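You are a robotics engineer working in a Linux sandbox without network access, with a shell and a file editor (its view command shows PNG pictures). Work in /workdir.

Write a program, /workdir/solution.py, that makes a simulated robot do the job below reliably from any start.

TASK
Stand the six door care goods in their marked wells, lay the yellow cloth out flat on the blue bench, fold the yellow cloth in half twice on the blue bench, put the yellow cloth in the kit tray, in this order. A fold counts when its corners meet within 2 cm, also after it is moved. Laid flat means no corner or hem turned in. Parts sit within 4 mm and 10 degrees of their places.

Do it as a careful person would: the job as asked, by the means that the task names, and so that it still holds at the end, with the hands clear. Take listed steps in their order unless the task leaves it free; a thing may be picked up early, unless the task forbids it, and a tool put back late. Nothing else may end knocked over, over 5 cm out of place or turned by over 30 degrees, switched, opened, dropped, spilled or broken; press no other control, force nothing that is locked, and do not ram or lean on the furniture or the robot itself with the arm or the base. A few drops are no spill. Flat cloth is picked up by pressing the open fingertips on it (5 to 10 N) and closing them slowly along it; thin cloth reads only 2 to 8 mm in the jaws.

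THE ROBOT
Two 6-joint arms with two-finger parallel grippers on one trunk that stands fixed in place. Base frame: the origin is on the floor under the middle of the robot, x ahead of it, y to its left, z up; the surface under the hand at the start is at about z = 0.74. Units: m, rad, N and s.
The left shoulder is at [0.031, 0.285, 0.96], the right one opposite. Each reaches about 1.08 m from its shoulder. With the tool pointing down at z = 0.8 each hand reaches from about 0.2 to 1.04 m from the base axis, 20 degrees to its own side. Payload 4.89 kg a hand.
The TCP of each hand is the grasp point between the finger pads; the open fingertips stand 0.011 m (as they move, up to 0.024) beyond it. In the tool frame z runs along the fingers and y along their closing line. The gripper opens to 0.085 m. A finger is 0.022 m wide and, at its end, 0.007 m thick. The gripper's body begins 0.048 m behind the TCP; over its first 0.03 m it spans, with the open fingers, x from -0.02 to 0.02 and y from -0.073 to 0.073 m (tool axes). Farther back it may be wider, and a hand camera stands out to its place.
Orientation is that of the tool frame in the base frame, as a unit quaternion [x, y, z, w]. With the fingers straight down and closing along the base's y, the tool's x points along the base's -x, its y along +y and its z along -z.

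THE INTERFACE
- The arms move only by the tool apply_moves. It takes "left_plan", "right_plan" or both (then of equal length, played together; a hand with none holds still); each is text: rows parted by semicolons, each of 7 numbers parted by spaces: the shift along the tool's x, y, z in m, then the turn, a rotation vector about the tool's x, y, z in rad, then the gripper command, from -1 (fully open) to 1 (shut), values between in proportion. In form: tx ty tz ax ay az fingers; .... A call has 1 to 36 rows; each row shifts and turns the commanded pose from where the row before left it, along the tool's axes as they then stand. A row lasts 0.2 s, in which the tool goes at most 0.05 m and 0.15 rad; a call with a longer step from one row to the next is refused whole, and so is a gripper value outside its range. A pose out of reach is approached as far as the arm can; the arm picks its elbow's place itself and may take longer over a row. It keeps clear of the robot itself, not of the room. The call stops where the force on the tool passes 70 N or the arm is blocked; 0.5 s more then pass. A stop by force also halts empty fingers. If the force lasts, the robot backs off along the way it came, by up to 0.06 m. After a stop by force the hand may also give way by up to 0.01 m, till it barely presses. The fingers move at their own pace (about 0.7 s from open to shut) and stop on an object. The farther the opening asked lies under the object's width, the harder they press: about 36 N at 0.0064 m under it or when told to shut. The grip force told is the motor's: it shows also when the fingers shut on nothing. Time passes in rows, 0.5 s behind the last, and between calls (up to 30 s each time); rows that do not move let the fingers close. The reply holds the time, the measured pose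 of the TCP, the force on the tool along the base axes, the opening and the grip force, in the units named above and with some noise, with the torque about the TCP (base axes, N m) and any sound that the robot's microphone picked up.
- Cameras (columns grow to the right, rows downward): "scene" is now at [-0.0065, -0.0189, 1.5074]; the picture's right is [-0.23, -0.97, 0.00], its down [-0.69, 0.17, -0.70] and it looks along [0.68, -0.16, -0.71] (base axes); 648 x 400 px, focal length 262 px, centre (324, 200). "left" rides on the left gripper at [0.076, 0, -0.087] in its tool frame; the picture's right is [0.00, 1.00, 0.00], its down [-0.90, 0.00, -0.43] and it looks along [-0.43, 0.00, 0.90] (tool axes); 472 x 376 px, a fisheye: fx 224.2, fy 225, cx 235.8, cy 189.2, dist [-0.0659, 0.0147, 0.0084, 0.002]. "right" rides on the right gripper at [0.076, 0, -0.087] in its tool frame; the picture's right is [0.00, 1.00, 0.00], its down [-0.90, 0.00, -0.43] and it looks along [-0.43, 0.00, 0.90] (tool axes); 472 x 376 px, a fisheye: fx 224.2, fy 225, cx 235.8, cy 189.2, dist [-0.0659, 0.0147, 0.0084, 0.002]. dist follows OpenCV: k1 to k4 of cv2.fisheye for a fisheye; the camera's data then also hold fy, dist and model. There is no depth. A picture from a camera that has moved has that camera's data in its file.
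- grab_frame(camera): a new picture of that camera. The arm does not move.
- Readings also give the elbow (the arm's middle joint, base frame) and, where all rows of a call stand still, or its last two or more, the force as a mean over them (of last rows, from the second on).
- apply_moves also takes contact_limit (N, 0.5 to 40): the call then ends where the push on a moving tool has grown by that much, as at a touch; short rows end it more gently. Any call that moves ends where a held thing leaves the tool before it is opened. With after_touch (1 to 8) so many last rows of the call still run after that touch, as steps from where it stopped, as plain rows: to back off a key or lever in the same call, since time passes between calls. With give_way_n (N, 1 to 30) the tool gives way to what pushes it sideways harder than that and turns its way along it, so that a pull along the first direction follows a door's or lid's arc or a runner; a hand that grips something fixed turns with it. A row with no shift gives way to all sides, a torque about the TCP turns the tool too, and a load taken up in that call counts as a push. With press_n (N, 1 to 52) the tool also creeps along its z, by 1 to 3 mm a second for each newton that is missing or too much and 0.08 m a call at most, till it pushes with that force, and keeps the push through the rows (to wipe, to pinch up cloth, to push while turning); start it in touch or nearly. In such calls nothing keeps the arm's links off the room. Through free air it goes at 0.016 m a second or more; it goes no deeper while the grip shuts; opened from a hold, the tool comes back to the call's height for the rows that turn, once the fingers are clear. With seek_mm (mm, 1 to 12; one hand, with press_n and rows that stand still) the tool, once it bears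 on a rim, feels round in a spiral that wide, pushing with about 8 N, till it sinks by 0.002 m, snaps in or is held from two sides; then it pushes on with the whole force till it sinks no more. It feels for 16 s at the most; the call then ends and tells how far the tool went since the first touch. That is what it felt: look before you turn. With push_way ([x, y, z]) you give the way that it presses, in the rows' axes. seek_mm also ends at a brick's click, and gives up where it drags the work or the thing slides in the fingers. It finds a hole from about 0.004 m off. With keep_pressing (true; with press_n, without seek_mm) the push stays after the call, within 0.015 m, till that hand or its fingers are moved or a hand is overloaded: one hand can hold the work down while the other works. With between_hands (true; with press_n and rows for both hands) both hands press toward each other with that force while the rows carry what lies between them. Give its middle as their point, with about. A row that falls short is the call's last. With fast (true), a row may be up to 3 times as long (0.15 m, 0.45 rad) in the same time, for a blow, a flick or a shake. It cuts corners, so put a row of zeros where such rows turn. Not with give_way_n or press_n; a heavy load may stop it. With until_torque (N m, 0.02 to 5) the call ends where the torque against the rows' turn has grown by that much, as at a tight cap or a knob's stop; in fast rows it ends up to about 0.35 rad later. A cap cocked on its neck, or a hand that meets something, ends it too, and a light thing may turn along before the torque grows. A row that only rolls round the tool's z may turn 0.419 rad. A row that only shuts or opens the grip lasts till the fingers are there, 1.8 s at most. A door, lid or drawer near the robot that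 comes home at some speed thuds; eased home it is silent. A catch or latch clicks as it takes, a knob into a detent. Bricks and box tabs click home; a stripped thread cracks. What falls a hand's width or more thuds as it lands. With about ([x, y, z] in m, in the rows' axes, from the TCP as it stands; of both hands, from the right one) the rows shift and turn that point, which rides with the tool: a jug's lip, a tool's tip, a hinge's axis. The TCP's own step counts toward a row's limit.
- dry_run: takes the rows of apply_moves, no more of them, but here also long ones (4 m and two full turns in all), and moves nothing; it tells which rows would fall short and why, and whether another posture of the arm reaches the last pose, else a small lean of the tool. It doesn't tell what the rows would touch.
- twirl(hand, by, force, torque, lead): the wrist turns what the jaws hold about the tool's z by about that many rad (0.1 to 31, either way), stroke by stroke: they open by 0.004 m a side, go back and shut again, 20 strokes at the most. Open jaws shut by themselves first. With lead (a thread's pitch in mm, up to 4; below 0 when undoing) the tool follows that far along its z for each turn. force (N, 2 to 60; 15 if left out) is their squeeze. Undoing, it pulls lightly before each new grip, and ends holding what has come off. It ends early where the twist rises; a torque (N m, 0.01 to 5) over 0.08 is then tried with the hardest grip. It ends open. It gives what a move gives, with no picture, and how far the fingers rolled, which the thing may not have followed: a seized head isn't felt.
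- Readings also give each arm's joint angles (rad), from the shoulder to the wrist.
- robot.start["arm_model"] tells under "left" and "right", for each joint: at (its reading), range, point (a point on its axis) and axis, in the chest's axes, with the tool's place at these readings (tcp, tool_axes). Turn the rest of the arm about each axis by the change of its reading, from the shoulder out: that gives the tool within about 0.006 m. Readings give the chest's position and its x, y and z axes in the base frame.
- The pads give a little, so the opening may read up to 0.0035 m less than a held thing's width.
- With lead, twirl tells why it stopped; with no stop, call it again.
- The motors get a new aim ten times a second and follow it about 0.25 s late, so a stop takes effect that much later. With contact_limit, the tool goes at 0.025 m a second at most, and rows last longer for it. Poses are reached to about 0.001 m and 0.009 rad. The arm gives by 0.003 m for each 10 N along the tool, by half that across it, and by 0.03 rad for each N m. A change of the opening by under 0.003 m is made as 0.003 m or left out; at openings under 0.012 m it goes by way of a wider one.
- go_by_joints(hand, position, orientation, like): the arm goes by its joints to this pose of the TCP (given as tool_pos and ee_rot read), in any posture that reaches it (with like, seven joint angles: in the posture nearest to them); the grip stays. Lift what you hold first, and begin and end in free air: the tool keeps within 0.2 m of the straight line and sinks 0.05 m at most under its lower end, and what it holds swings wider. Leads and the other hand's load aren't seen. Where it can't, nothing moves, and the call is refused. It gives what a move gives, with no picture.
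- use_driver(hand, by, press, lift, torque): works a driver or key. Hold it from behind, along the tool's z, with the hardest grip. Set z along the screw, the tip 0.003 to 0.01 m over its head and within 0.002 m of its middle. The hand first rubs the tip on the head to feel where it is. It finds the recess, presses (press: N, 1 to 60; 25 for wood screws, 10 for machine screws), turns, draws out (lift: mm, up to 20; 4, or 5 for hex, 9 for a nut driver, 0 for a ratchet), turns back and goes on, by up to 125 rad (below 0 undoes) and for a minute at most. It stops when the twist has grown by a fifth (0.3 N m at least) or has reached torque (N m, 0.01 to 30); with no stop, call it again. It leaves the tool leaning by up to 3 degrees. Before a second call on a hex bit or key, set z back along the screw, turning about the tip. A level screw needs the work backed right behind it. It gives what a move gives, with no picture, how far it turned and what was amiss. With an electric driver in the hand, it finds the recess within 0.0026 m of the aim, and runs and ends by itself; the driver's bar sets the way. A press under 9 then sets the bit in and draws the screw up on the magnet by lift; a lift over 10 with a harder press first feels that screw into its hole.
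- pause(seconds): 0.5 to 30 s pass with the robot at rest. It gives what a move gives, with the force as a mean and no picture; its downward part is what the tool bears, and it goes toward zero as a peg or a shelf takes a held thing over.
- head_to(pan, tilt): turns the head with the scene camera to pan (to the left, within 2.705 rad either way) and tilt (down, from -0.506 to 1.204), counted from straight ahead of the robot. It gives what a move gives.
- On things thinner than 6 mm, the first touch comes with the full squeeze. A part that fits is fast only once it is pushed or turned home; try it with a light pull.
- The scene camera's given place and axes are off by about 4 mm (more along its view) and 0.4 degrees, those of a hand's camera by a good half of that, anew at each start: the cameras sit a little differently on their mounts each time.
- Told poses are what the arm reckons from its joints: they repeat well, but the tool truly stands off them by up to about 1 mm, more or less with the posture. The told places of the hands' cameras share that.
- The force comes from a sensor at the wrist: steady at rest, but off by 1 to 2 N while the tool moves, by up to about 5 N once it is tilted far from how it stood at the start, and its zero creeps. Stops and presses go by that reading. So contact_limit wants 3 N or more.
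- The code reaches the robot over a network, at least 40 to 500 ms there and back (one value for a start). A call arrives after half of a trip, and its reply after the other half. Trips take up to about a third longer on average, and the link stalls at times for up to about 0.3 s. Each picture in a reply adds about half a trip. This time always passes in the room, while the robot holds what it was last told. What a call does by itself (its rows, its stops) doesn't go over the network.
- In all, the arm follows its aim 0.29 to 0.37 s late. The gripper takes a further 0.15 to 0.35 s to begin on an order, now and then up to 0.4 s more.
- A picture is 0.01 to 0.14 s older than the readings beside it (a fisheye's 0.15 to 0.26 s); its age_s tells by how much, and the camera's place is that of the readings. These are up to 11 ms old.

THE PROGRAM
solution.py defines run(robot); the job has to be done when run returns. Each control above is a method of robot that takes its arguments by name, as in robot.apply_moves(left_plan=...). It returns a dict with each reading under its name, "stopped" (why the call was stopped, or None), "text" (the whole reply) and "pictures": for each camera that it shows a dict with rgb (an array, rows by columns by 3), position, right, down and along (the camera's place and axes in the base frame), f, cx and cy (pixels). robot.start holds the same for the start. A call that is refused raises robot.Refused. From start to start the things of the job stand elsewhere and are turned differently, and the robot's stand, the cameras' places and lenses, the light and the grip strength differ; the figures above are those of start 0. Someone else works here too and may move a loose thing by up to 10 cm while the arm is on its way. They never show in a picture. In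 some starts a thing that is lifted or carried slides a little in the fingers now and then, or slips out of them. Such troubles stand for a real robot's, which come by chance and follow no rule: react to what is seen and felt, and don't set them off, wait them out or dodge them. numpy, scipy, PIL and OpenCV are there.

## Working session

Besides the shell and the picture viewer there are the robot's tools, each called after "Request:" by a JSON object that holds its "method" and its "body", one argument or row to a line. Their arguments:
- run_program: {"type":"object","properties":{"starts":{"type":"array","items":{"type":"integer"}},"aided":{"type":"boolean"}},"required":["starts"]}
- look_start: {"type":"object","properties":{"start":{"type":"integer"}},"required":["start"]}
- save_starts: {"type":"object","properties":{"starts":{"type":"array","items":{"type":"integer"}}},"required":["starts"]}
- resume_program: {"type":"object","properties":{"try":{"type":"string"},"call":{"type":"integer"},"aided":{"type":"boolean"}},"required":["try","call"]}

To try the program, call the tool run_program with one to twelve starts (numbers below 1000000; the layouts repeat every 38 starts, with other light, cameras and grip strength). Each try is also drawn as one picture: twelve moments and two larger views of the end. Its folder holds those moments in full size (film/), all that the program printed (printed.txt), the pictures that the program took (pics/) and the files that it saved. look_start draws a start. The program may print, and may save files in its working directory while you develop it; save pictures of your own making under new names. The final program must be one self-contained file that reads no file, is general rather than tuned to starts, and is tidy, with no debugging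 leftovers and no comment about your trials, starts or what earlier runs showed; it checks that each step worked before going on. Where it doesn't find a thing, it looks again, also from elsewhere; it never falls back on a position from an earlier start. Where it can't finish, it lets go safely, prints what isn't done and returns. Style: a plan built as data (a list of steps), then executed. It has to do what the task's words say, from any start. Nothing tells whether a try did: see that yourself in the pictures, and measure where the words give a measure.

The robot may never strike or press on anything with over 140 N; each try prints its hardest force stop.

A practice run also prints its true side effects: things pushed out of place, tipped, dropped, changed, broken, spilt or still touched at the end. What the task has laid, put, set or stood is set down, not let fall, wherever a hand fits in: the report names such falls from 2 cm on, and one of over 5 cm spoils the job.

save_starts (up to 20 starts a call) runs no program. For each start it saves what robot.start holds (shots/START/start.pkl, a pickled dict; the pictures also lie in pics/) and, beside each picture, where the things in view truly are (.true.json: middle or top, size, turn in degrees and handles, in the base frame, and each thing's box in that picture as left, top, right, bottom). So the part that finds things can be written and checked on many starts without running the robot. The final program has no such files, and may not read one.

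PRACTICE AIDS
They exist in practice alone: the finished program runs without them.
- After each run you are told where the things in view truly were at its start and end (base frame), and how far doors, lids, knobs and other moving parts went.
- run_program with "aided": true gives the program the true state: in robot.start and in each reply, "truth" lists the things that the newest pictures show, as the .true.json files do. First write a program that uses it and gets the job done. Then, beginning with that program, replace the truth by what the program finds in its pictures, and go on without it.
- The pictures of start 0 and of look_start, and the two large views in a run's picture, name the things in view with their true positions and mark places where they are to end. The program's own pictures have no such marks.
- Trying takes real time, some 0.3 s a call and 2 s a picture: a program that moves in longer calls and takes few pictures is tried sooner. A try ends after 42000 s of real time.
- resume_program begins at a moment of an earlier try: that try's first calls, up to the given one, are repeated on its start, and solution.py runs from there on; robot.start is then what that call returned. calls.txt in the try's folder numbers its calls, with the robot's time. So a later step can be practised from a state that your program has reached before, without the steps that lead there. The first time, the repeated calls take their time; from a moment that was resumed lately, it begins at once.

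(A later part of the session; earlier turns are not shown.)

```bash
cd /workdir; cat src/f_plan.py src/b_rig.py; cat dev/verify.py; cat build.sh final.sh; cat dev/debug.py; ls dev runs | head -150
```

```text
MISHAPS = (Trouble, ValueError, IndexError, cv2.error)     # the last three: a picture shows too little to measure


@dataclass(frozen=True)
class Step:
    name: str
    act: object
    recover: object = None  # what makes ready for another try
    tries: int = 3
    needs: str = None       # the cloth's shape that the step starts from


PLAN = [
    Step("find the tray's wells", find_wells),
    Step("find the goods", find_goods),
    *[Step(f"stand good {number} of 6 in its well", stand_next_good, regain_good, 8) for number in range(1, 7)],
    Step("slide the tray aside", make_room, let_go_of_tray, needs="loose"),
    Step("lay the cloth out flat", spread, regain_cloth, 7),
    Step("fold the cloth in half", first_fold, regain_cloth, 4, "flat"),
    Step("turn the cloth lengthwise", turn_lengthwise, regain_cloth, 4, "wide"),
    Step("fold the cloth in half again", second_fold, regain_cloth, 4, "long"),
    Step("slide the tray back", put_tray_back, let_go_of_tray, needs="quarter"),
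    Step("put the cloth in the tray", stow, regain_cloth, 4, "quarter"),
]


def perform(job, step):
    """Tries a step till it is done or the cloth no longer lies as it needs. False where the tries run out."""
    for job.attempt in range(step.tries):
        try:
            if DEV: tag(step.act.__name__.split("_")[-1])
            if job.attempt and step.recover:
                step.recover(job)
            if step.needs in (None, job.shape):
                step.act(job)
            return True
        except MISHAPS as trouble:
            print(f"{step.name}: {trouble}")
    with suppress(*MISHAPS):
        if step.recover:
            step.recover(job)
    return False


def let_go(job):
    """Puts down a good that is still held and lifts both hands clear."""
    with suppress(Trouble):
        if job.held is not None and holds_good(job):
            set_down(job)
    for hand in HANDS:
        with suppress(Trouble):
            job.rig.rise(hand, TRAVEL)


def run(robot):
    job, number, needs = Job(robot), 0, [step.needs for step in PLAN]
    for _ in range(len(PLAN) + 12):
        if number == len(PLAN) or not perform(job, PLAN[number]):
            break
        number = number + 1 if needs[number] in (None, job.shape) else needs.index(job.shape)
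    if number < len(PLAN):
        print("Not done:", "; ".join(step.name for step in PLAN[number:]))
    let_go(job)


def upright(yaw=0.0):
    """Fingers straight down; at yaw 0 they close along y and the camera is on the robot's side."""
    return Rot.from_euler("z", yaw).as_matrix() @ np.diag([-1.0, 1.0, -1.0])


def attitude(R):
    """An orientation as tilt about x and y and yaw; between two of these the wrist never passes its stop."""
    axis = np.cross(-Z, R[:, 2])
    tilt = axis / np.sinc(np.arctan2(np.linalg.norm(axis), -R[2, 2]) / np.pi)
    camera = Rot.from_rotvec(-tilt).apply(R[:, 0])
    return np.array([*tilt[:2], np.arctan2(-camera[1], -camera[0])])


def orientation(tilt_x, tilt_y, yaw):
    return Rot.from_rotvec([tilt_x, tilt_y, 0]).as_matrix() @ upright(yaw)


def tip_reach(gap):
    """How far the fingertips stand beyond the TCP at this opening."""
    return 0.011 + 0.013 * (1 - (gap / OPEN) ** 2.2)


def posture(hand, p, R):
    """The shoulder's pan in this pose, and how much farther the arm could stretch."""
    wrist = np.asarray(p, float) - 0.242 * R[:, 2] - [0.06, 0.42 * SIDE[hand], 0.96]
    pan = np.arctan2(wrist[1], wrist[0]) + SIDE[hand] * np.arcsin(min(1.0, 0.134 / np.hypot(*wrist[:2])))
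    normal = at(across(heading(pan)))
    wrist = wrist - 0.1 * unit(np.cross(R[:, 2], normal))
    return pan, 0.8165 - np.linalg.norm(wrist - normal * (wrist @ normal))


class Rig:
    """Moves the hands through poses given in the base frame."""

    def __init__(self, robot):
        self.robot = robot
        self.now = robot.start
        self.aim = {h: self.pose(h) for h in HANDS}
        self.gap = {h: OPEN for h in HANDS}
        self.mount = {h: np.zeros(6) for h in HANDS}

    def pose(self, hand):
        return np.array(self.now[hand + "_tool_pos"], float), Rot.from_quat(self.now[hand + "_ee_rot"]).as_matrix()

    def width(self, hand):
        return self.now[hand + "_grip_width"]

    def look(self, camera):
        self.robot.pause(seconds=0.5)
        return View(self.robot.grab_frame(camera=camera)["pictures"][camera], self.mount[camera])

    def move(self, ways, speed=0.22, rows=1, **options):
        """ways: for each hand its stations (position, orientation, opening); None keeps a value."""
        last = {h: (*self.aim[h], self.gap[h]) for h in ways}
        tracks = {h: [] for h in ways}
        for leg in zip(*ways.values()):
            goals = {h: [old if new is None else new for old, new in zip(last[h], (*station, None, None, None))]
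                     for h, station in zip(ways, leg)}
            turns = {h: attitude(goals[h][1]) - attitude(last[h][1]) for h in ways}
            count = int(np.ceil(max([rows] + [(np.hypot(*turn[:2]) + abs(turn[2])) / 0.145 for turn in turns.values()]
                                    + [np.linalg.norm(goals[h][0] - last[h][0]) / (0.2 * speed) for h in ways]) - 1e-6))
            for h in ways:
                (p0, R0, g0), (p1, R1, g1) = last[h], goals[h]
                tracks[h] += [(p0 + (p1 - p0) * s, orientation(*attitude(R0) + turns[h] * s), g0 + (g1 - g0) * s)
                              for s in np.arange(1, count + 1) / count]
                last[h] = (np.array(p1, float), R1, g1)
        total = len(next(iter(tracks.values())))
        for first in range(0, total, 35):
            part = {h: track[first:first + 35] for h, track in tracks.items()}
            if not self.play({h: track + track[-1:] * (not options) for h, track in part.items()}, options):
                return False
        return True

    def play(self, tracks, options):
        """Runs one call. False where it ended at a touch that was asked for; any other stop is trouble."""
        plans = {}
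        for h, track in tracks.items():
            (p0, R0), rows = self.aim[h], []
            for p, R, gap in track:
                row = [*(R0.T @ (p - p0)), *Rot.from_matrix(R0.T @ R).as_rotvec(), np.clip(1 - 2 * gap / OPEN, -1, 1)]
                rows.append(" ".join(f"{v:.6f}" for v in row))
                p0, R0 = p, R
            plans[h + "_plan"] = ";".join(rows)
        try:
            self.now = self.robot.apply_moves(**plans, **options)
        except self.robot.Refused as refusal:
            raise Trouble(f"a move was refused: {refusal}")
        for h, track in tracks.items():
            self.aim[h], self.gap[h] = self.pose(h), track[-1][2]
        stopped, off = self.now["stopped"], max(np.linalg.norm(self.aim[h][0] - tracks[h][-1][0]) for h in tracks)
        if stopped and "contact_limit" in options:
            return False
        if stopped or (off > 0.015 and "press_n" not in options):
            raise Trouble(stopped or "a hand fell short of its aim")
        return True

    def hold_still(self, hands, rows, gap=None, **options):
        self.move({h: [(None, None, gap)] for h in hands}, rows=rows, **options)

    def rise(self, hand, z):
        if self.aim[hand][0][2] < z - 0.005:
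            self.move({hand: [(at(self.aim[hand][0], z),)]})

    def set_gap(self, hands, gap):
        try:
            self.move({h: [(None, None, gap), ()] for h in hands})
        except Trouble:
            self.move({h: [(None, None, gap), ()] for h in hands})
# verify.py RUN starts... : top views of the flat / folded / stowed cloth from the program's own pictures -> pics/m.png
import sys,glob,json,numpy as np,cv2
sys.path.insert(0,'/workdir'); import solution as S
run=sys.argv[1]; rows=[]
for s in sys.argv[2:]:
    seq=[]
    for f in sorted(glob.glob(f'/workdir/runs/{run}_start{s}/pics/*_right.json'),key=lambda f:int(f.split('/')[-1].split('_')[0])):
        p=json.load(open(f)); z=p['position'][2]
        if abs(p['right'][0]+1)>.02 or not (abs(z-1.117)<.006 or abs(z-1.027)<.004): continue
        p['rgb']=cv2.imread(f[:-4]+'png')[...,::-1]; v=S.View(p)
        try: o=S.Outline(v,.743,least=.08)
        except S.Trouble: continue
        seq.append((f.split('/')[-1][:3],o.shape(1.5),v,o))
    names=[q[1] for q in seq]; w=max(i for i,n in enumerate(names) if n=='wide')
    pick=[seq[w-1],seq[w],seq[-2],seq[-1]]; ims=[]
    print(s,' '.join(n[:2] for n in names))
    for k,(n,sh,v,o) in enumerate(pick):
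        if k<3: print('    ',n,sh,'area %.3f'%o.area,'sides',(o.lengths*1000).round(),'corner lack',(o.blunt*1000).round(),'near x',o.corners[[0,3],0].round(3))
        cx,cy=(o.middle if k<3 else (.795,-.33)); h=.175 if k in(0,1,3) else .12
        im=np.clip(v.sample(S.grid(cx-h,cx+h-1e-6,cy-h,cy+h-1e-6,.743 if k<3 else .755,2*h/235)),0,255).astype(np.uint8)[::-1,::-1,::-1].copy()
        cv2.putText(im,f'{s} {sh if k<3 else "end"}',(3,13),0,.45,(255,255,255),1); ims.append(im[:235,:235])
    rows.append(np.hstack(ims))
if len(rows)%2: rows.append(0*rows[0])
cv2.imwrite('/workdir/pics/m.png',np.vstack([np.hstack(rows[i:i+2]) for i in range(0,len(rows),2)]))
#!/bin/sh
# dev build: ./build.sh [extra files]
cat src/a_view.py src/b_rig.py src/c_find.py src/d_goods.py src/e_cloth.py src/f_plan.py dev/debug.py "$@" > solution.py
python -m py_compile solution.py
#!/bin/sh
# final build: the sources without their DEV lines
cat src/a_view.py src/b_rig.py src/c_find.py src/d_goods.py src/e_cloth.py src/f_plan.py | grep -v "^ *if DEV:" > "${1:-solution.py}"
python -m py_compile "${1:-solution.py}"


# ---- debugging layer ----
import pickle, time, traceback
LOG = open("log.txt", "w", buffering=1)
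def print(*a):
    LOG.write(" ".join(str(x) for x in a) + "\n")
np.set_printoptions(precision=4, suppress=True, linewidth=200)
TAG = ["look"]; COUNT = [0]; TRUTH = [None]; KNOWN = {}
_play = Rig.play
def play(self, tracks, options):
    t = time.time()
    try:
        return _play(self, tracks, options)
    finally:
        extra = {k: v for k, v in self.now.items() if ("reach" in k or k == "stopped" or "sound" in k or "heard" in k) and v}
        print(f"  t={self.now['t']:.1f}", *[f"{h[0]} {self.pose(h)[0]} e{np.linalg.norm(self.pose(h)[0] - tracks[h][-1][0]) * 1000:.1f} w={self.width(h):.4f} g={self.now[h + '_grasp_force']} F={self.now[h + '_force']}" for h in tracks], options or "", str(extra)[:260] if extra else "", f"({time.time() - t:.0f}s)")
Rig.play = play
_look = Rig.look
class Tap:
    def __init__(self, robot): self.robot = robot
    def __getattr__(self, k): return getattr(self.robot, k)
    def grab_frame(self, camera):
        r = self.robot.grab_frame(camera=camera)
        TRUTH[0] = r.get("truth"); COUNT[0] += 1
        pickle.dump(dict(r["pictures"][camera], truth=TRUTH[0], mount=RIG[0].mount[camera], now={k: v for k, v in RIG[0].now.items() if k not in ("pictures", "arm_model")}), open(f"d{COUNT[0]:03d}_{TAG[0]}_{camera}.pkl", "wb"))
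        for c in TRUTH[0] or []:
            if "centre" in c:
                old = KNOWN.get(c["name"]); KNOWN[c["name"]] = c
                if c["name"] != "yellow cloth" and (old is None or np.linalg.norm(np.subtract(old["centre"], c["centre"])) > 0.0015 or old["tilt"] != c["tilt"]):
                    print("THING", TAG[0], c["name"], c["centre"], "yaw", c["yaw"], "tilt", c["tilt"])
            if c["name"] == "yellow cloth":
                print("CLOTH", TAG[0], c["own_corners"], c["top_z"], c["lies_open"])
        return r
RIG = [None]
_init = Rig.__init__
def init(self, robot):
    RIG[0] = self
    _init(self, Tap(robot)); self.mount['scene'] = np.zeros(6)
    for h in HANDS:
        w = self.now[h + "_grip_width"]
        self.gap[h] = OPEN if w > 0.08 else 0.0 if w < 0.01 else w
Rig.__init__ = init
def tag(t):
    TAG[0] = t
    print("==", t)
def slide(rig, y0, y1):
    R = upright(np.pi / 2)
    rig.move({"right": [(np.array([0.6635, y0, 0.87]), R, 0.03), (np.array([0.6635, y0, 0.777]),)]})
    rig.set_gap(["right"], 0.0)
    rig.move({"right": [(np.array([0.6635, y1, 0.777]),)]}, speed=0.06)
    rig.set_gap(["right"], 0.03)
    rig.move({"right": [(np.array([0.6635, y1, 0.87]),)]})
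def DEV(t):
    old = TAG[0]; TAG[0] = t
    for cam in DEVCAMS: RIG[0].look(cam)
    TAG[0] = old
DEVCAMS = ["right"]
def show(c):
    print("OUTLINE area", round(c.area, 3), "len", c.lengths, "blunt", c.blunt, "waves", np.array(c.waves), "corners", np.round(c.corners, 3).tolist())
    return c
_perform = perform
def perform(job, step):
    done = _perform(job, step)
    if not done and step.act is stand_next_good:
        print("GIVEUP", job.good.name); job.waiting.remove(job.good); return True
    return done
if "run" in globals():
    _run = run
    def run(robot):
        try:
            _run(robot)
            tag("final"); RIG[0].look("scene"); print("END t", RIG[0].now["t"])
        except Exception:
            print(traceback.format_exc())
ALWAYS = False
dev:
below.py
bright.py
closev.py
core0.py
corners.py
crop.py
d_cloth_014.py
d_cloth_017.py
d_cloth_018.py
d_cloth_019.py
d_cloth_020.py
debug.py
drag.py
e_cloth_heldstroke.py
exp1.py
exp10.py
exp11.py
exp12.py
exp13.py
exp14.py
exp15.py
exp16.py
exp17.py
exp18.py
exp19.py
exp2.py
exp21.py
exp22.py
exp23.py
exp24.py
exp25.py
exp26.py
exp27.py
exp28.py
exp29.py
exp3.py
exp4.py
exp5.py
exp6.py
exp7.py
exp8.py
exp9.py
expo.py
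f2.py
fake.py
fake2.py
flat.py
heap.py
keys.py
kin.py
ld.py
lib1.py
miss.py
mont.py
orth.py
raw.py
rep.py
rep2.py
scoop.py
seq.py
src_027
src_032
src_033
src_035
src_044
src_045
stickc.py
strip.py
t_col.py
t_edge.py
t_heap.py
t_out.py
vec.py
verify.py
verify2.py
vis.py
zoom.py

runs:
003_start0
004_start4
004_start5
005_start10
005_start13
005_start2
005_start34
005_start36
005_start4
005_start5
005_start8
006_start10
006_start12
006_start13
006_start2
006_start21
006_start27
006_start31
006_start34
006_start36
006_start4
006_start5
006_start8
007_start5
008_start5
009_start5
010_start5
011_start5
012_start5
013_start10
013_start12
013_start13
013_start2
013_start21
013_start27
013_start31
013_start34
013_start36
013_start4
013_start5
013_start8
014_start4
015_start4
016_start4
017_start10
017_start12
017_start13
017_start2
017_start21
017_start27
017_start31
017_start34
017_start36
017_start4
017_start5
017_start8
018_start10
018_start12
018_start13
018_start2
018_start21
018_start27
018_start31
018_start34
018_start36
018_start4
018_start5
018_start8
019_start10
019_start12
```

```bash
cd /workdir; cat src/a_view.py src/c_find.py
```

```text
"""Packs the door care kit: six goods into their wells, then the cloth, spread, folded twice and laid in the tray."""
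from contextlib import suppress
from dataclasses import dataclass

import cv2
import numpy as np
from scipy import ndimage, optimize
from scipy.spatial.transform import Rotation as Rot

HANDS = ("left", "right")
SIDE = {"left": 1, "right": -1}
OTHER = {"left": "right", "right": "left"}
X, Y, Z = np.eye(3)
OPEN = 0.085
BENCH = 0.74
FRONT = 0.59
BENCH_COLOUR = np.array([115.0, 135.0, 170.0])


class Trouble(Exception):
    """A step did not do what it should."""


def unit(v):
    return np.asarray(v, float) / np.linalg.norm(v, axis=-1, keepdims=True)


def dot(a, b):
    return np.sum(a * b, -1, keepdims=True)


def at(xy, z=0.0):
    return np.array([xy[0], xy[1], z], float)


def across(v):
    """The level direction a quarter turn to the left of v."""
    return np.array([-v[1], v[0]])


def heading(angle):
    return np.array([np.cos(angle), np.sin(angle)])


class View:
    """A picture with its camera's geometry, its colours balanced on the blue bench."""

    def __init__(self, pic, mount=np.zeros(6)):
        self.rgb = np.ascontiguousarray(pic["rgb"][..., :3]).astype(np.float32)
        self.told = np.array(pic["position"], float), np.array([pic["right"], pic["down"], pic["along"]], float)
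        self.origin, self.axes = self.mounted(mount)
        self.focal = np.array([pic["f"], pic.get("fy", pic["f"])], float)
        self.centre = np.array([pic["cx"], pic["cy"]], float)
        self.dist = None if pic.get("dist") is None else np.array(pic["dist"], float)
        blurred = cv2.GaussianBlur(self.rgb, (0, 0), 0.8)
        self.pale_yellow = np.float32((blurred[..., :2].min(-1) > 243) & (blurred[..., 2] < 243))     # where red and green are clipped
        bench = self.sample(grid(0.62, 1.06, -0.62, 0.46, BENCH, 0.005)).reshape(-1, 3)
        bench = bench[(bench[:, 2] > 1.08 * bench[:, 0]) & (bench[:, 2] > 60)]
        if len(bench) > 50:
            usual, glare = np.median(bench, 0), np.clip((self.rgb - 225) / 30, 0, 1)
            self.rgb *= np.float32(BENCH_COLOUR / usual if usual[2] < 245 else 0.75)
            self.rgb += glare * (self.rgb.max(-1, keepdims=True) - self.rgb)

    def mounted(self, mount):
        """The camera's place and axes where it sits off its told ones by this shift and turn."""
        origin, axes = self.told
        return origin + mount[:3] @ axes, Rot.from_rotvec(mount[3:]).as_matrix() @ axes

    def pixels(self, points):
        q = (np.asarray(points, float) - self.origin) @ self.axes.T
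        if self.dist is None:
            return self.centre + self.focal * q[..., :2] / np.maximum(q[..., 2:], 1e-6)
        r = np.linalg.norm(q[..., :2], axis=-1, keepdims=True) + 1e-12
        angle = np.arctan2(r, q[..., 2:])
        return self.centre + self.focal * q[..., :2] / r * angle * np.polyval([*self.dist[::-1], 1], angle ** 2)

    def shows(self, points):
        """Which points lie in the picture, clear of its round border and of the gripper."""
        u, v = np.moveaxis(self.pixels(points) - self.centre, -1, 0)
        return (v > 12 - self.centre[1]) & (np.hypot(u, v) < 215) & (v < np.where(abs(u) < 60, 110, 25))

    def sample(self, points, image=None):
        """The picture's colours at an array of points (two or more leading axes)."""
        uv = self.pixels(points).astype(np.float32)
        flat = uv.reshape(len(uv), -1, 2)
        found = cv2.remap(self.rgb if image is None else image, flat[..., 0], flat[..., 1], cv2.INTER_LINEAR)
        return found.reshape(uv.shape[:-1] + found.shape[2:])


def grid(x0, x1, y0, y1, z, step):
    gx, gy = np.meshgrid(np.arange(x0, x1, step), np.arange(y0, y1, step), indexing="ij")
    return np.stack([gx, gy, np.full_like(gx, z)], -1)


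COLOURS = {"white": (175, 175, 176), "beige": (165, 135, 92), "red": (135, 55, 50), "brown": (75, 54, 48), "black": (48, 48, 50),
           "orange": (160, 92, 38), "green": (42, 72, 64), "blue": (110, 128, 161), "yellow": (200, 175, 55)}
WAXES = ("white", "beige", "red", "brown")


@dataclass(frozen=True)
class Good:
    name: str
    colours: tuple      # its own colour, then those that it may seem to have
    radius: float
    height: float
    body: float         # the height of its part with the full radius
    grip: float         # the height at which the fingertips take it
    cap: float = 0.0    # the radius of the cap or label on its top


STICKS = [Good(colour + " wax stick", (colour, *WAXES), 0.009, 0.055, 0.055, 0.033) for colour in WAXES]
BOTTLE = Good("door oil bottle", ("orange", "beige", "yellow"), 0.015, 0.081, 0.051, 0.038, 0.009)
TIN = Good("green wax tin", ("green",), 0.02, 0.035, 0.035, 0.02, 0.0175)
GOODS = [*STICKS, BOTTLE, TIN]


def colour_gaps(rgb):
    """How far each colour is from each of the named ones; lightness counts little."""
    logs = np.log(rgb + 8)[..., None, :] - np.log(np.float32([*COLOURS.values()]) + 8)
    return np.linalg.norm(logs - 0.88 * logs.mean(-1, keepdims=True), axis=-1)


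def sticks_by_colour(colours):
    """For four colours, the stick that each belongs to: the reddest, the darkest of the rest, and white is bluer than beige."""
    r, g, b = np.transpose(colours)
    red = np.argmin(g / r)
    brown, *light = sorted({0, 1, 2, 3} - {red}, key=lambda k: g[k])
    ranks = [*sorted(light, key=lambda k: r[k] / b[k]), red, brown]
    return [STICKS[ranks.index(k)] for k in range(4)]


def is_yellow(rgb):
    r, g, b = np.moveaxis(rgb, -1, 0)
    return (2 * g - r - b > 0.17 * g + 4) & (r > 1.25 * b) & (b < 0.72 * g)


def ring(angles):
    return np.stack([np.cos(angles), np.sin(angles), np.zeros_like(angles)], -1)


def near(xy, radius, step, z):
    return grid(xy[0] - radius, xy[0] + radius, xy[1] - radius, xy[1] + radius, z, step)


def outline(good, feet, axes, eye):
    """Points on the edges that a good shows to the eye, for each of its feet and axes, and their outward directions."""
    feet, axes = feet[:, None], np.broadcast_to(axes, feet.shape)[:, None]
    above = dot(eye - feet, axes)
    aside = eye - feet - above * axes + 1e-9
    graze = np.arccos(np.minimum(1, good.radius / np.sqrt(dot(aside, aside))))
    spread, rise = np.linspace(-1, 1, 7)[:, None], np.linspace(0.15, 0.85, 5)[:, None] * good.body
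    front, back = graze * spread, np.pi + (np.pi - graze) * spread
    parts = [(np.where(above > 0, front, back), good.radius, 0.0), (graze + 0 * rise, good.radius, rise),
             (-graze + 0 * rise, good.radius, rise), (np.where(above > good.body, back, front), good.radius, good.body)]
    if good.cap:
        parts.append((0 * graze + np.arange(12)[:, None] * np.pi / 6, good.cap, good.height))
    angles, radii, heights = np.concatenate([np.broadcast_arrays(*part) for part in parts], 2)
    radial = np.cos(angles) * unit(aside) + np.sin(angles) * np.cross(axes, unit(aside))
    points = feet + radii * radial + heights * axes
    along, out = dot(eye - points, axes), dot(eye - points, radial)
    return points, unit((abs(along) + 0.001) * radial - np.sign(along) * out * axes)


def edge_score(view, points, outward, reach=0.002):
    """From 0 to 1 for each row of outline points: how clear an edge runs there."""
    inner, outer = (np.log(view.sample(points + depth * outward) + 8) for depth in (-reach, reach))
    return np.minimum(np.linalg.norm(inner - outer, axis=-1) / 0.25, 1).mean(1) ** 2


def best_shift(view, points, outward):
    """The level shift that lays a round outline on the edges next to it."""
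    depths = np.linspace(-0.0022, 0.0022, 23)
    profiles = np.sqrt(view.sample(points[:, None] + depths[:, None] * outward[:, None]))
    slopes = np.linalg.norm(np.gradient(profiles, axis=1), axis=-1) + 1e-6
    offsets = slopes ** 4 @ depths / np.sum(slopes ** 4, 1)
    weights = strength = np.minimum(slopes.max(1) / np.median(slopes.max(1)), 1)
    for _ in range(6):
        shift = np.linalg.lstsq((outward + Z) * weights[:, None], offsets * weights, rcond=None)[0]
        weights = strength / np.hypot(1, ((outward + Z) @ shift - offsets) / 0.0003)
    return at(shift)


def colour_zone(view, good, others=0.0):
    """From 0 to 1 for each pixel: how well its colour suits the good. Colours that are not its, save blue, count as others."""
    weights = [1 if name == good.colours[0] else 0.7 if name in good.colours else others * (name != "blue") for name in COLOURS]
    return np.float32(weights)[colour_gaps(view.rgb).argmin(-1)]


def is_clear(points, others):
    return np.all([np.linalg.norm((points - other)[..., :2], axis=-1) > 0.028 for other in others] + [points[..., 0] > FRONT], 0)


def locate(views, good, feet, others):
    """The one of this grid of feet, clear of the other goods, at which two views agree best that the good stands."""
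    scores, middles = np.zeros((len(views), *feet.shape[:2])), feet + good.body / 2 * Z
    for view, score in zip(views, scores):
        zone = colour_zone(view, good)
        wider = cv2.dilate(zone, np.ones((31, 31) if good.cap else (3, 3)))
        likely = is_clear(feet, others) & view.shows(middles) & (view.sample(middles, wider) > 0)
        if likely.any():
            points, outward = outline(good, feet[likely], Z, view.origin)
            share = view.sample((points - 0.003 * outward)[:, :24], zone).mean(1) / (0.3 if good.cap else 0.8)
            on_cloth = is_yellow(view.sample((points + 0.006 * outward)[:, :24])).mean(1)
            score[likely] = edge_score(view, points, outward) * np.minimum(share, 1) * (1 - on_cloth)
    agreed = np.sort(ndimage.maximum_filter(scores, (1, 3, 3)), 0)[-2] + 0.1 * scores.mean(0)
    if DEV: locate.score = agreed.max()
    if agreed.max() < 0.45:
        raise Trouble(f"the {good.name} is not in view")
    return feet.reshape(-1, 3)[np.argmax(agreed)]


def pinpoint(view, good, guess):
    """The exact foot of the good that stands near this place, or None."""
    feet = near(guess, 0.009, 0.001, guess[2]).reshape(-1, 3)
    foot = feet[np.argmax(edge_score(view, *outline(good, feet, Z, view.origin)))]
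    for _ in range(4):
        (points,), (outward,) = outline(good, foot[None], Z, view.origin)
        first = 24 * (good.cap > 0.8 * good.radius)
        foot = foot + best_shift(view, points[first:], unit(outward[first:] * [1, 1, 0]))
    score = edge_score(view, *outline(good, foot[None], Z, view.origin))[0]
    if DEV: pinpoint.score = score
    return foot if score > 0.45 and view.shows(foot + good.body / 2 * Z) else None


def stick_colour(views, foot):
    axis = foot + np.linspace(0.005, 0.05, 9)[:, None] * Z
    return np.median(np.concatenate([view.sample(axis[None])[0][view.shows(axis)] for view in views]), 0)


class Tray:
    """The kit tray as one view shows it. Its own x runs from the bay to the row of wells."""
    HALF = np.array([0.135, 0.113])
    FLOOR, BLOCK, RIM = BENCH + 0.006, BENCH + 0.023, BENCH + 0.03
    BAY = (-0.033, 0.0)
    WELLS = [(0.105, y) for y in (0.095, 0.064, 0.033, 0.002, -0.035, -0.082)]

    def __init__(self, view):
        """Finds the place and turn at which there is most wood just inside the rim's outline and least just outside."""
        plane = grid(FRONT, 1.07, -0.70, 0.15, self.RIM, 0.002)
        rgb = view.sample(plane)
        wood, fits = np.float32((rgb[..., 0] > 1.03 * rgb[..., 2]) & ~is_yellow(rgb)), []
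        for turn in np.radians(np.arange(-30, 31)):
            inset = (self.HALF - abs(near((0, 0), 0.19, 0.002, 0) @ upright(turn))[..., :2]).min(-1)
            stencil = np.float32(inset / 0.004 * np.exp(-(inset / 0.004) ** 2))
            scores = cv2.filter2D(wood, -1, stencil / stencil[stencil > 0].sum(), borderType=cv2.BORDER_REPLICATE)
            fits.append((scores.max(), plane.reshape(-1, 3)[scores.argmax(), :2], turn))
        score, self.middle, self.turn = max(fits, key=lambda fit: fit[0])
        if DEV: self.score = score
        if score < 0.37:
            raise Trouble("the tray is not in view")

    def point(self, x, y, z=0.0):
        return at(self.middle + x * heading(self.turn) + y * across(heading(self.turn)), z)

    def ground(self, points):
        """The height of the bench or the tray under these points."""
        own = (points[..., :2] - self.middle) @ np.column_stack([heading(self.turn), across(heading(self.turn))])
        inset = (self.HALF - abs(own)).min(-1)
        in_well = np.any([np.linalg.norm(own - well, axis=-1) < good.radius for good, well in zip(GOODS, self.WELLS)], 0)
        return np.select([inset < 0, in_well, own[..., 0] > 0.064, inset < 0.0055], [BENCH, self.FLOOR, self.BLOCK, self.RIM], self.FLOOR)


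def rest(good, tray, places, axes):
    """The feet of a good that rests over these places with these axes."""
    level = unit(np.cross(Z, axes) + 1e-9 * X)
    round_it = ring(np.arange(8) * np.pi / 4) @ np.stack([level, np.cross(axes, level), axes], 1)
    length = np.linspace(0.002, good.body - 0.002, 8)[:, None, None] * axes[:, None, None]
    feet = places - good.body / 2 * axes
    skin = (feet[:, None, None] + length + (good.radius - 0.002) * round_it[:, None]).reshape(len(axes), -1, 3)
    return feet + Z * ((tray.ground(skin) - skin[..., 2]).max(1, keepdims=True) + 0.002)


def changed(before, after):
    """The part of the later picture that differs from the earlier one, taken from the same place."""
    old, new = (np.log(cv2.GaussianBlur(view.rgb, (0, 0), 0.8) + 8) for view in (before, after))
    gap = np.maximum(new - cv2.dilate(old, None), 0) + np.maximum(cv2.erode(old, None) - new, 0)
    return cv2.dilate(np.float32(np.linalg.norm(gap, axis=-1) > 0.1), np.ones((7, 7)))


def find_pose(views, masks, good, tray, places):
    """The foot and axis of a good that stands, leans or lies over one of these places, by ever narrower random draws."""
    zones, rng = [colour_zone(view, good, 0.7) * mask for view, mask in zip(views, masks)], np.random.default_rng()
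    places = places[sum(view.shows(places) * view.sample(places[:, None], cv2.dilate(zone, np.ones((9, 9))))[:, 0]
                        for view, zone in zip(views, zones)) > 1.1]
    if not len(places):
        raise Trouble(f"the {good.name} is not in view")

    def draw(count):
        tilts = rng.choice([0, 0, 35, 55, 72, 90, 90, 90, 108, 125], count)
        return np.column_stack([rng.choice(places, count)[:, :2], rng.uniform(0, 2 * np.pi, count), tilts])

    poses = draw(25000)
    for spread in (1, 0.7, 0.5, 0.35, 0.25, 0.15, 0):
        tilts = np.radians(poses[:, 3:])
        axes = ring(poses[:, 2]) * np.sin(tilts) + Z * np.cos(tilts)
        feet, scores = rest(good, tray, poses[:, :3] * [1, 1, 0], axes), []
        for view, zone in zip(views, zones):
            points, outward = outline(good, feet, axes, view.origin)
            share = view.sample(points - 0.003 * outward, zone).mean(1) * view.shows(feet + good.body / 2 * axes)
            scores.append(share * edge_score(view, points, outward, 0.0012 + 0.0013 * spread))
        scores = [0.2, 0.4, 0.4] @ np.sort(scores, 0) * np.where(poses[:, 3] % 90, 0.75, 1)
        best, poses = np.argmax(scores), np.repeat(poses[np.argsort(-scores)[:150]], 20, 0)
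        varied = np.arange(len(poses)) % 20 > 0
        poses[varied] += rng.normal(size=(varied.sum(), 4)) * spread * [0.003, 0.003, 0.2, 0]
        poses[:, 2:] = np.where(varied[:, None] & (rng.random((len(poses), 2)) < 0.15), draw(len(poses))[:, 2:], poses[:, 2:])
    if DEV: find_pose.score = scores[best]
    if scores[best] < 0.38:
        raise Trouble(f"the {good.name} is not in view")
    return feet[best], axes[best]


def find_well(view, good, guess):
    """The exact middle of the good's empty well near this place, or None."""
    outward, radius = ring(np.arange(32) * np.pi / 16), good.radius + 0.0006
    middles = near(guess, 0.012, 0.001, Tray.BLOCK).reshape(-1, 1, 3)
    inner, outer = (np.log(view.sample(middles + (radius + depth) * outward).sum(-1) + 24) for depth in (-0.0012, 0.0012))
    scores = np.clip((outer - inner) / 0.2, -1, 1).mean(1)
    middle = middles[np.argmax(scores), 0]
    for _ in range(3):
        middle = middle + best_shift(view, middle + radius * outward, outward)
    if DEV: find_well.score = scores.max()
    return middle if scores.max() > 0.5 and view.shows(middle) else None


def fit_mount(sightings):
    """The shift and turn of a hand's camera with which its views agree best. A sighting is (view, name, point)."""
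    def misses(mount):
        places = {}
        for view, name, point in sightings:
            origin, axes = view.mounted(mount)
            ray = view.axes @ (point - view.origin) @ axes
            places.setdefault(name, []).append(origin + ray * (point[2] - origin[2]) / ray[2])
        gaps = [(np.array(seen) - np.mean(seen, 0))[:, :2].ravel() / 0.0005 for seen in places.values()]
        return np.concatenate([*gaps, mount / np.repeat([0.003, 0.006], 3)])

    return optimize.least_squares(misses, np.zeros(6), loss="soft_l1", x_scale=0.001).x
```

```bash
cd /workdir; export OMP_NUM_THREADS=1; python dev/verify.py 045 125 126 127 128 129 130 131 132 133 135
```

```text
125 lo lo lo fl wi lo qu qu
     425 flat area 1.025 sides [297. 294. 294. 293.] corner lack [3. 3. 1. 0.] near x [0.601 0.601]
     461 wide area 0.519 sides [148. 300. 146. 296.] corner lack [2. 3. 3. 0.] near x [0.596 0.604]
     510 quarter area 0.271 sides [153. 150. 149. 151.] corner lack [2. 2. 0. 2.] near x [0.594 0.614]
126 lo lo lo fl fl fl wi lo qu qu
     460 flat area 1.018 sides [295. 294. 293. 291.] corner lack [8. 4. 1. 1.] near x [0.611 0.607]
     495 wide area 0.520 sides [147. 300. 148. 294.] corner lack [1. 4. 3. 1.] near x [0.602 0.613]
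     545 quarter area 0.267 sides [149. 151. 152. 146.] corner lack [0. 2. 2. 2.] near x [0.604 0.615]
127 lo lo fl wi lo qu qu
     394 flat area 1.003 sides [292. 296. 293. 285.] corner lack [4. 4. 1. 4.] near x [0.613 0.606]
     429 wide area 0.511 sides [146. 295. 146. 295.] corner lack [2. 4. 1. 2.] near x [0.607 0.597]
     479 quarter area 0.267 sides [152. 148. 150. 148.] corner lack [3. 0. 3. 1.] near x [0.603 0.602]
128 lo lo lo lo lo lo fl wi lo qu qu
     450 flat area 1.008 sides [291. 293. 293. 292.] corner lack [6. 4. 1. 3.] near x [0.604 0.607]
     485 wide area 0.511 sides [144. 295. 148. 298.] corner lack [7. 2. 6. 2.] near x [0.604 0.6  ]
     535 quarter area 0.264 sides [151. 147. 150. 149.] corner lack [1. 2. 1. 4.] near x [0.611 0.612]
129 lo lo lo lo lo lo lo fl wi lo qu qu
     420 flat area 1.001 sides [295. 290. 290. 289.] corner lack [7. 2. 1. 0.] near x [0.598 0.598]
     455 wide area 0.507 sides [146. 295. 144. 295.] corner lack [4. 1. 1. 2.] near x [0.597 0.594]
     504 quarter area 0.266 sides [149. 147. 150. 152.] corner lack [0. 1. 3. 3.] near x [0.6 0.6]
130 lo lo lo lo lo lo fl wi lo qu qu
     456 flat area 0.988 sides [293. 293. 288. 283.] corner lack [5. 2. 5. 3.] near x [0.617 0.609]
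     491 wide area 0.500 sides [145. 292. 145. 292.] corner lack [4. 2. 2. 5.] near x [0.601 0.598]
     541 quarter area 0.261 sides [149. 149. 150. 145.] corner lack [1. 1. 4. 4.] near x [0.602 0.602]
131 lo lo lo fl wi lo qu qu
     381 flat area 0.981 sides [291. 285. 287. 289.] corner lack [4. 0. 1. 1.] near x [0.604 0.602]
     417 wide area 0.494 sides [145. 291. 142. 291.] corner lack [4. 1. 2. 1.] near x [0.602 0.602]
     466 quarter area 0.255 sides [147. 147. 149. 142.] corner lack [1. 1. 1. 2.] near x [0.598 0.607]
132 lo lo fl wi lo qu qu
     390 flat area 0.995 sides [291. 289. 294. 288.] corner lack [9. 2. 0. 3.] near x [0.6   0.604]
     426 wide area 0.505 sides [145. 294. 145. 294.] corner lack [3. 2. 0. 2.] near x [0.6   0.596]
     475 quarter area 0.263 sides [149. 147. 150. 148.] corner lack [2. 1. 2. 2.] near x [0.598 0.601]
133 lo lo lo lo lo lo lo lo lo wi lo qu qu
     544 loose area 0.971 sides [280. 285. 294. 285.] corner lack [1. 6. 2. 5.] near x [0.642 0.609]
     579 wide area 0.502 sides [144. 296. 144. 290.] corner lack [1. 2. 3. 1.] near x [0.597 0.599]
     628 quarter area 0.263 sides [149. 149. 150. 145.] corner lack [0. 1. 3. 3.] near x [0.597 0.6  ]
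135 lo lo fl fl wi lo qu qu
     398 flat area 1.023 sides [296. 290. 292. 297.] corner lack [5. 1. 0. 1.] near x [0.595 0.596]
     433 wide area 0.514 sides [146. 297. 146. 296.] corner lack [3. 2. 2. 1.] near x [0.598 0.6  ]
     483 quarter area 0.272 sides [155. 149. 149. 153.] corner lack [5. 1. 1. 2.] near x [0.6   0.612]
```

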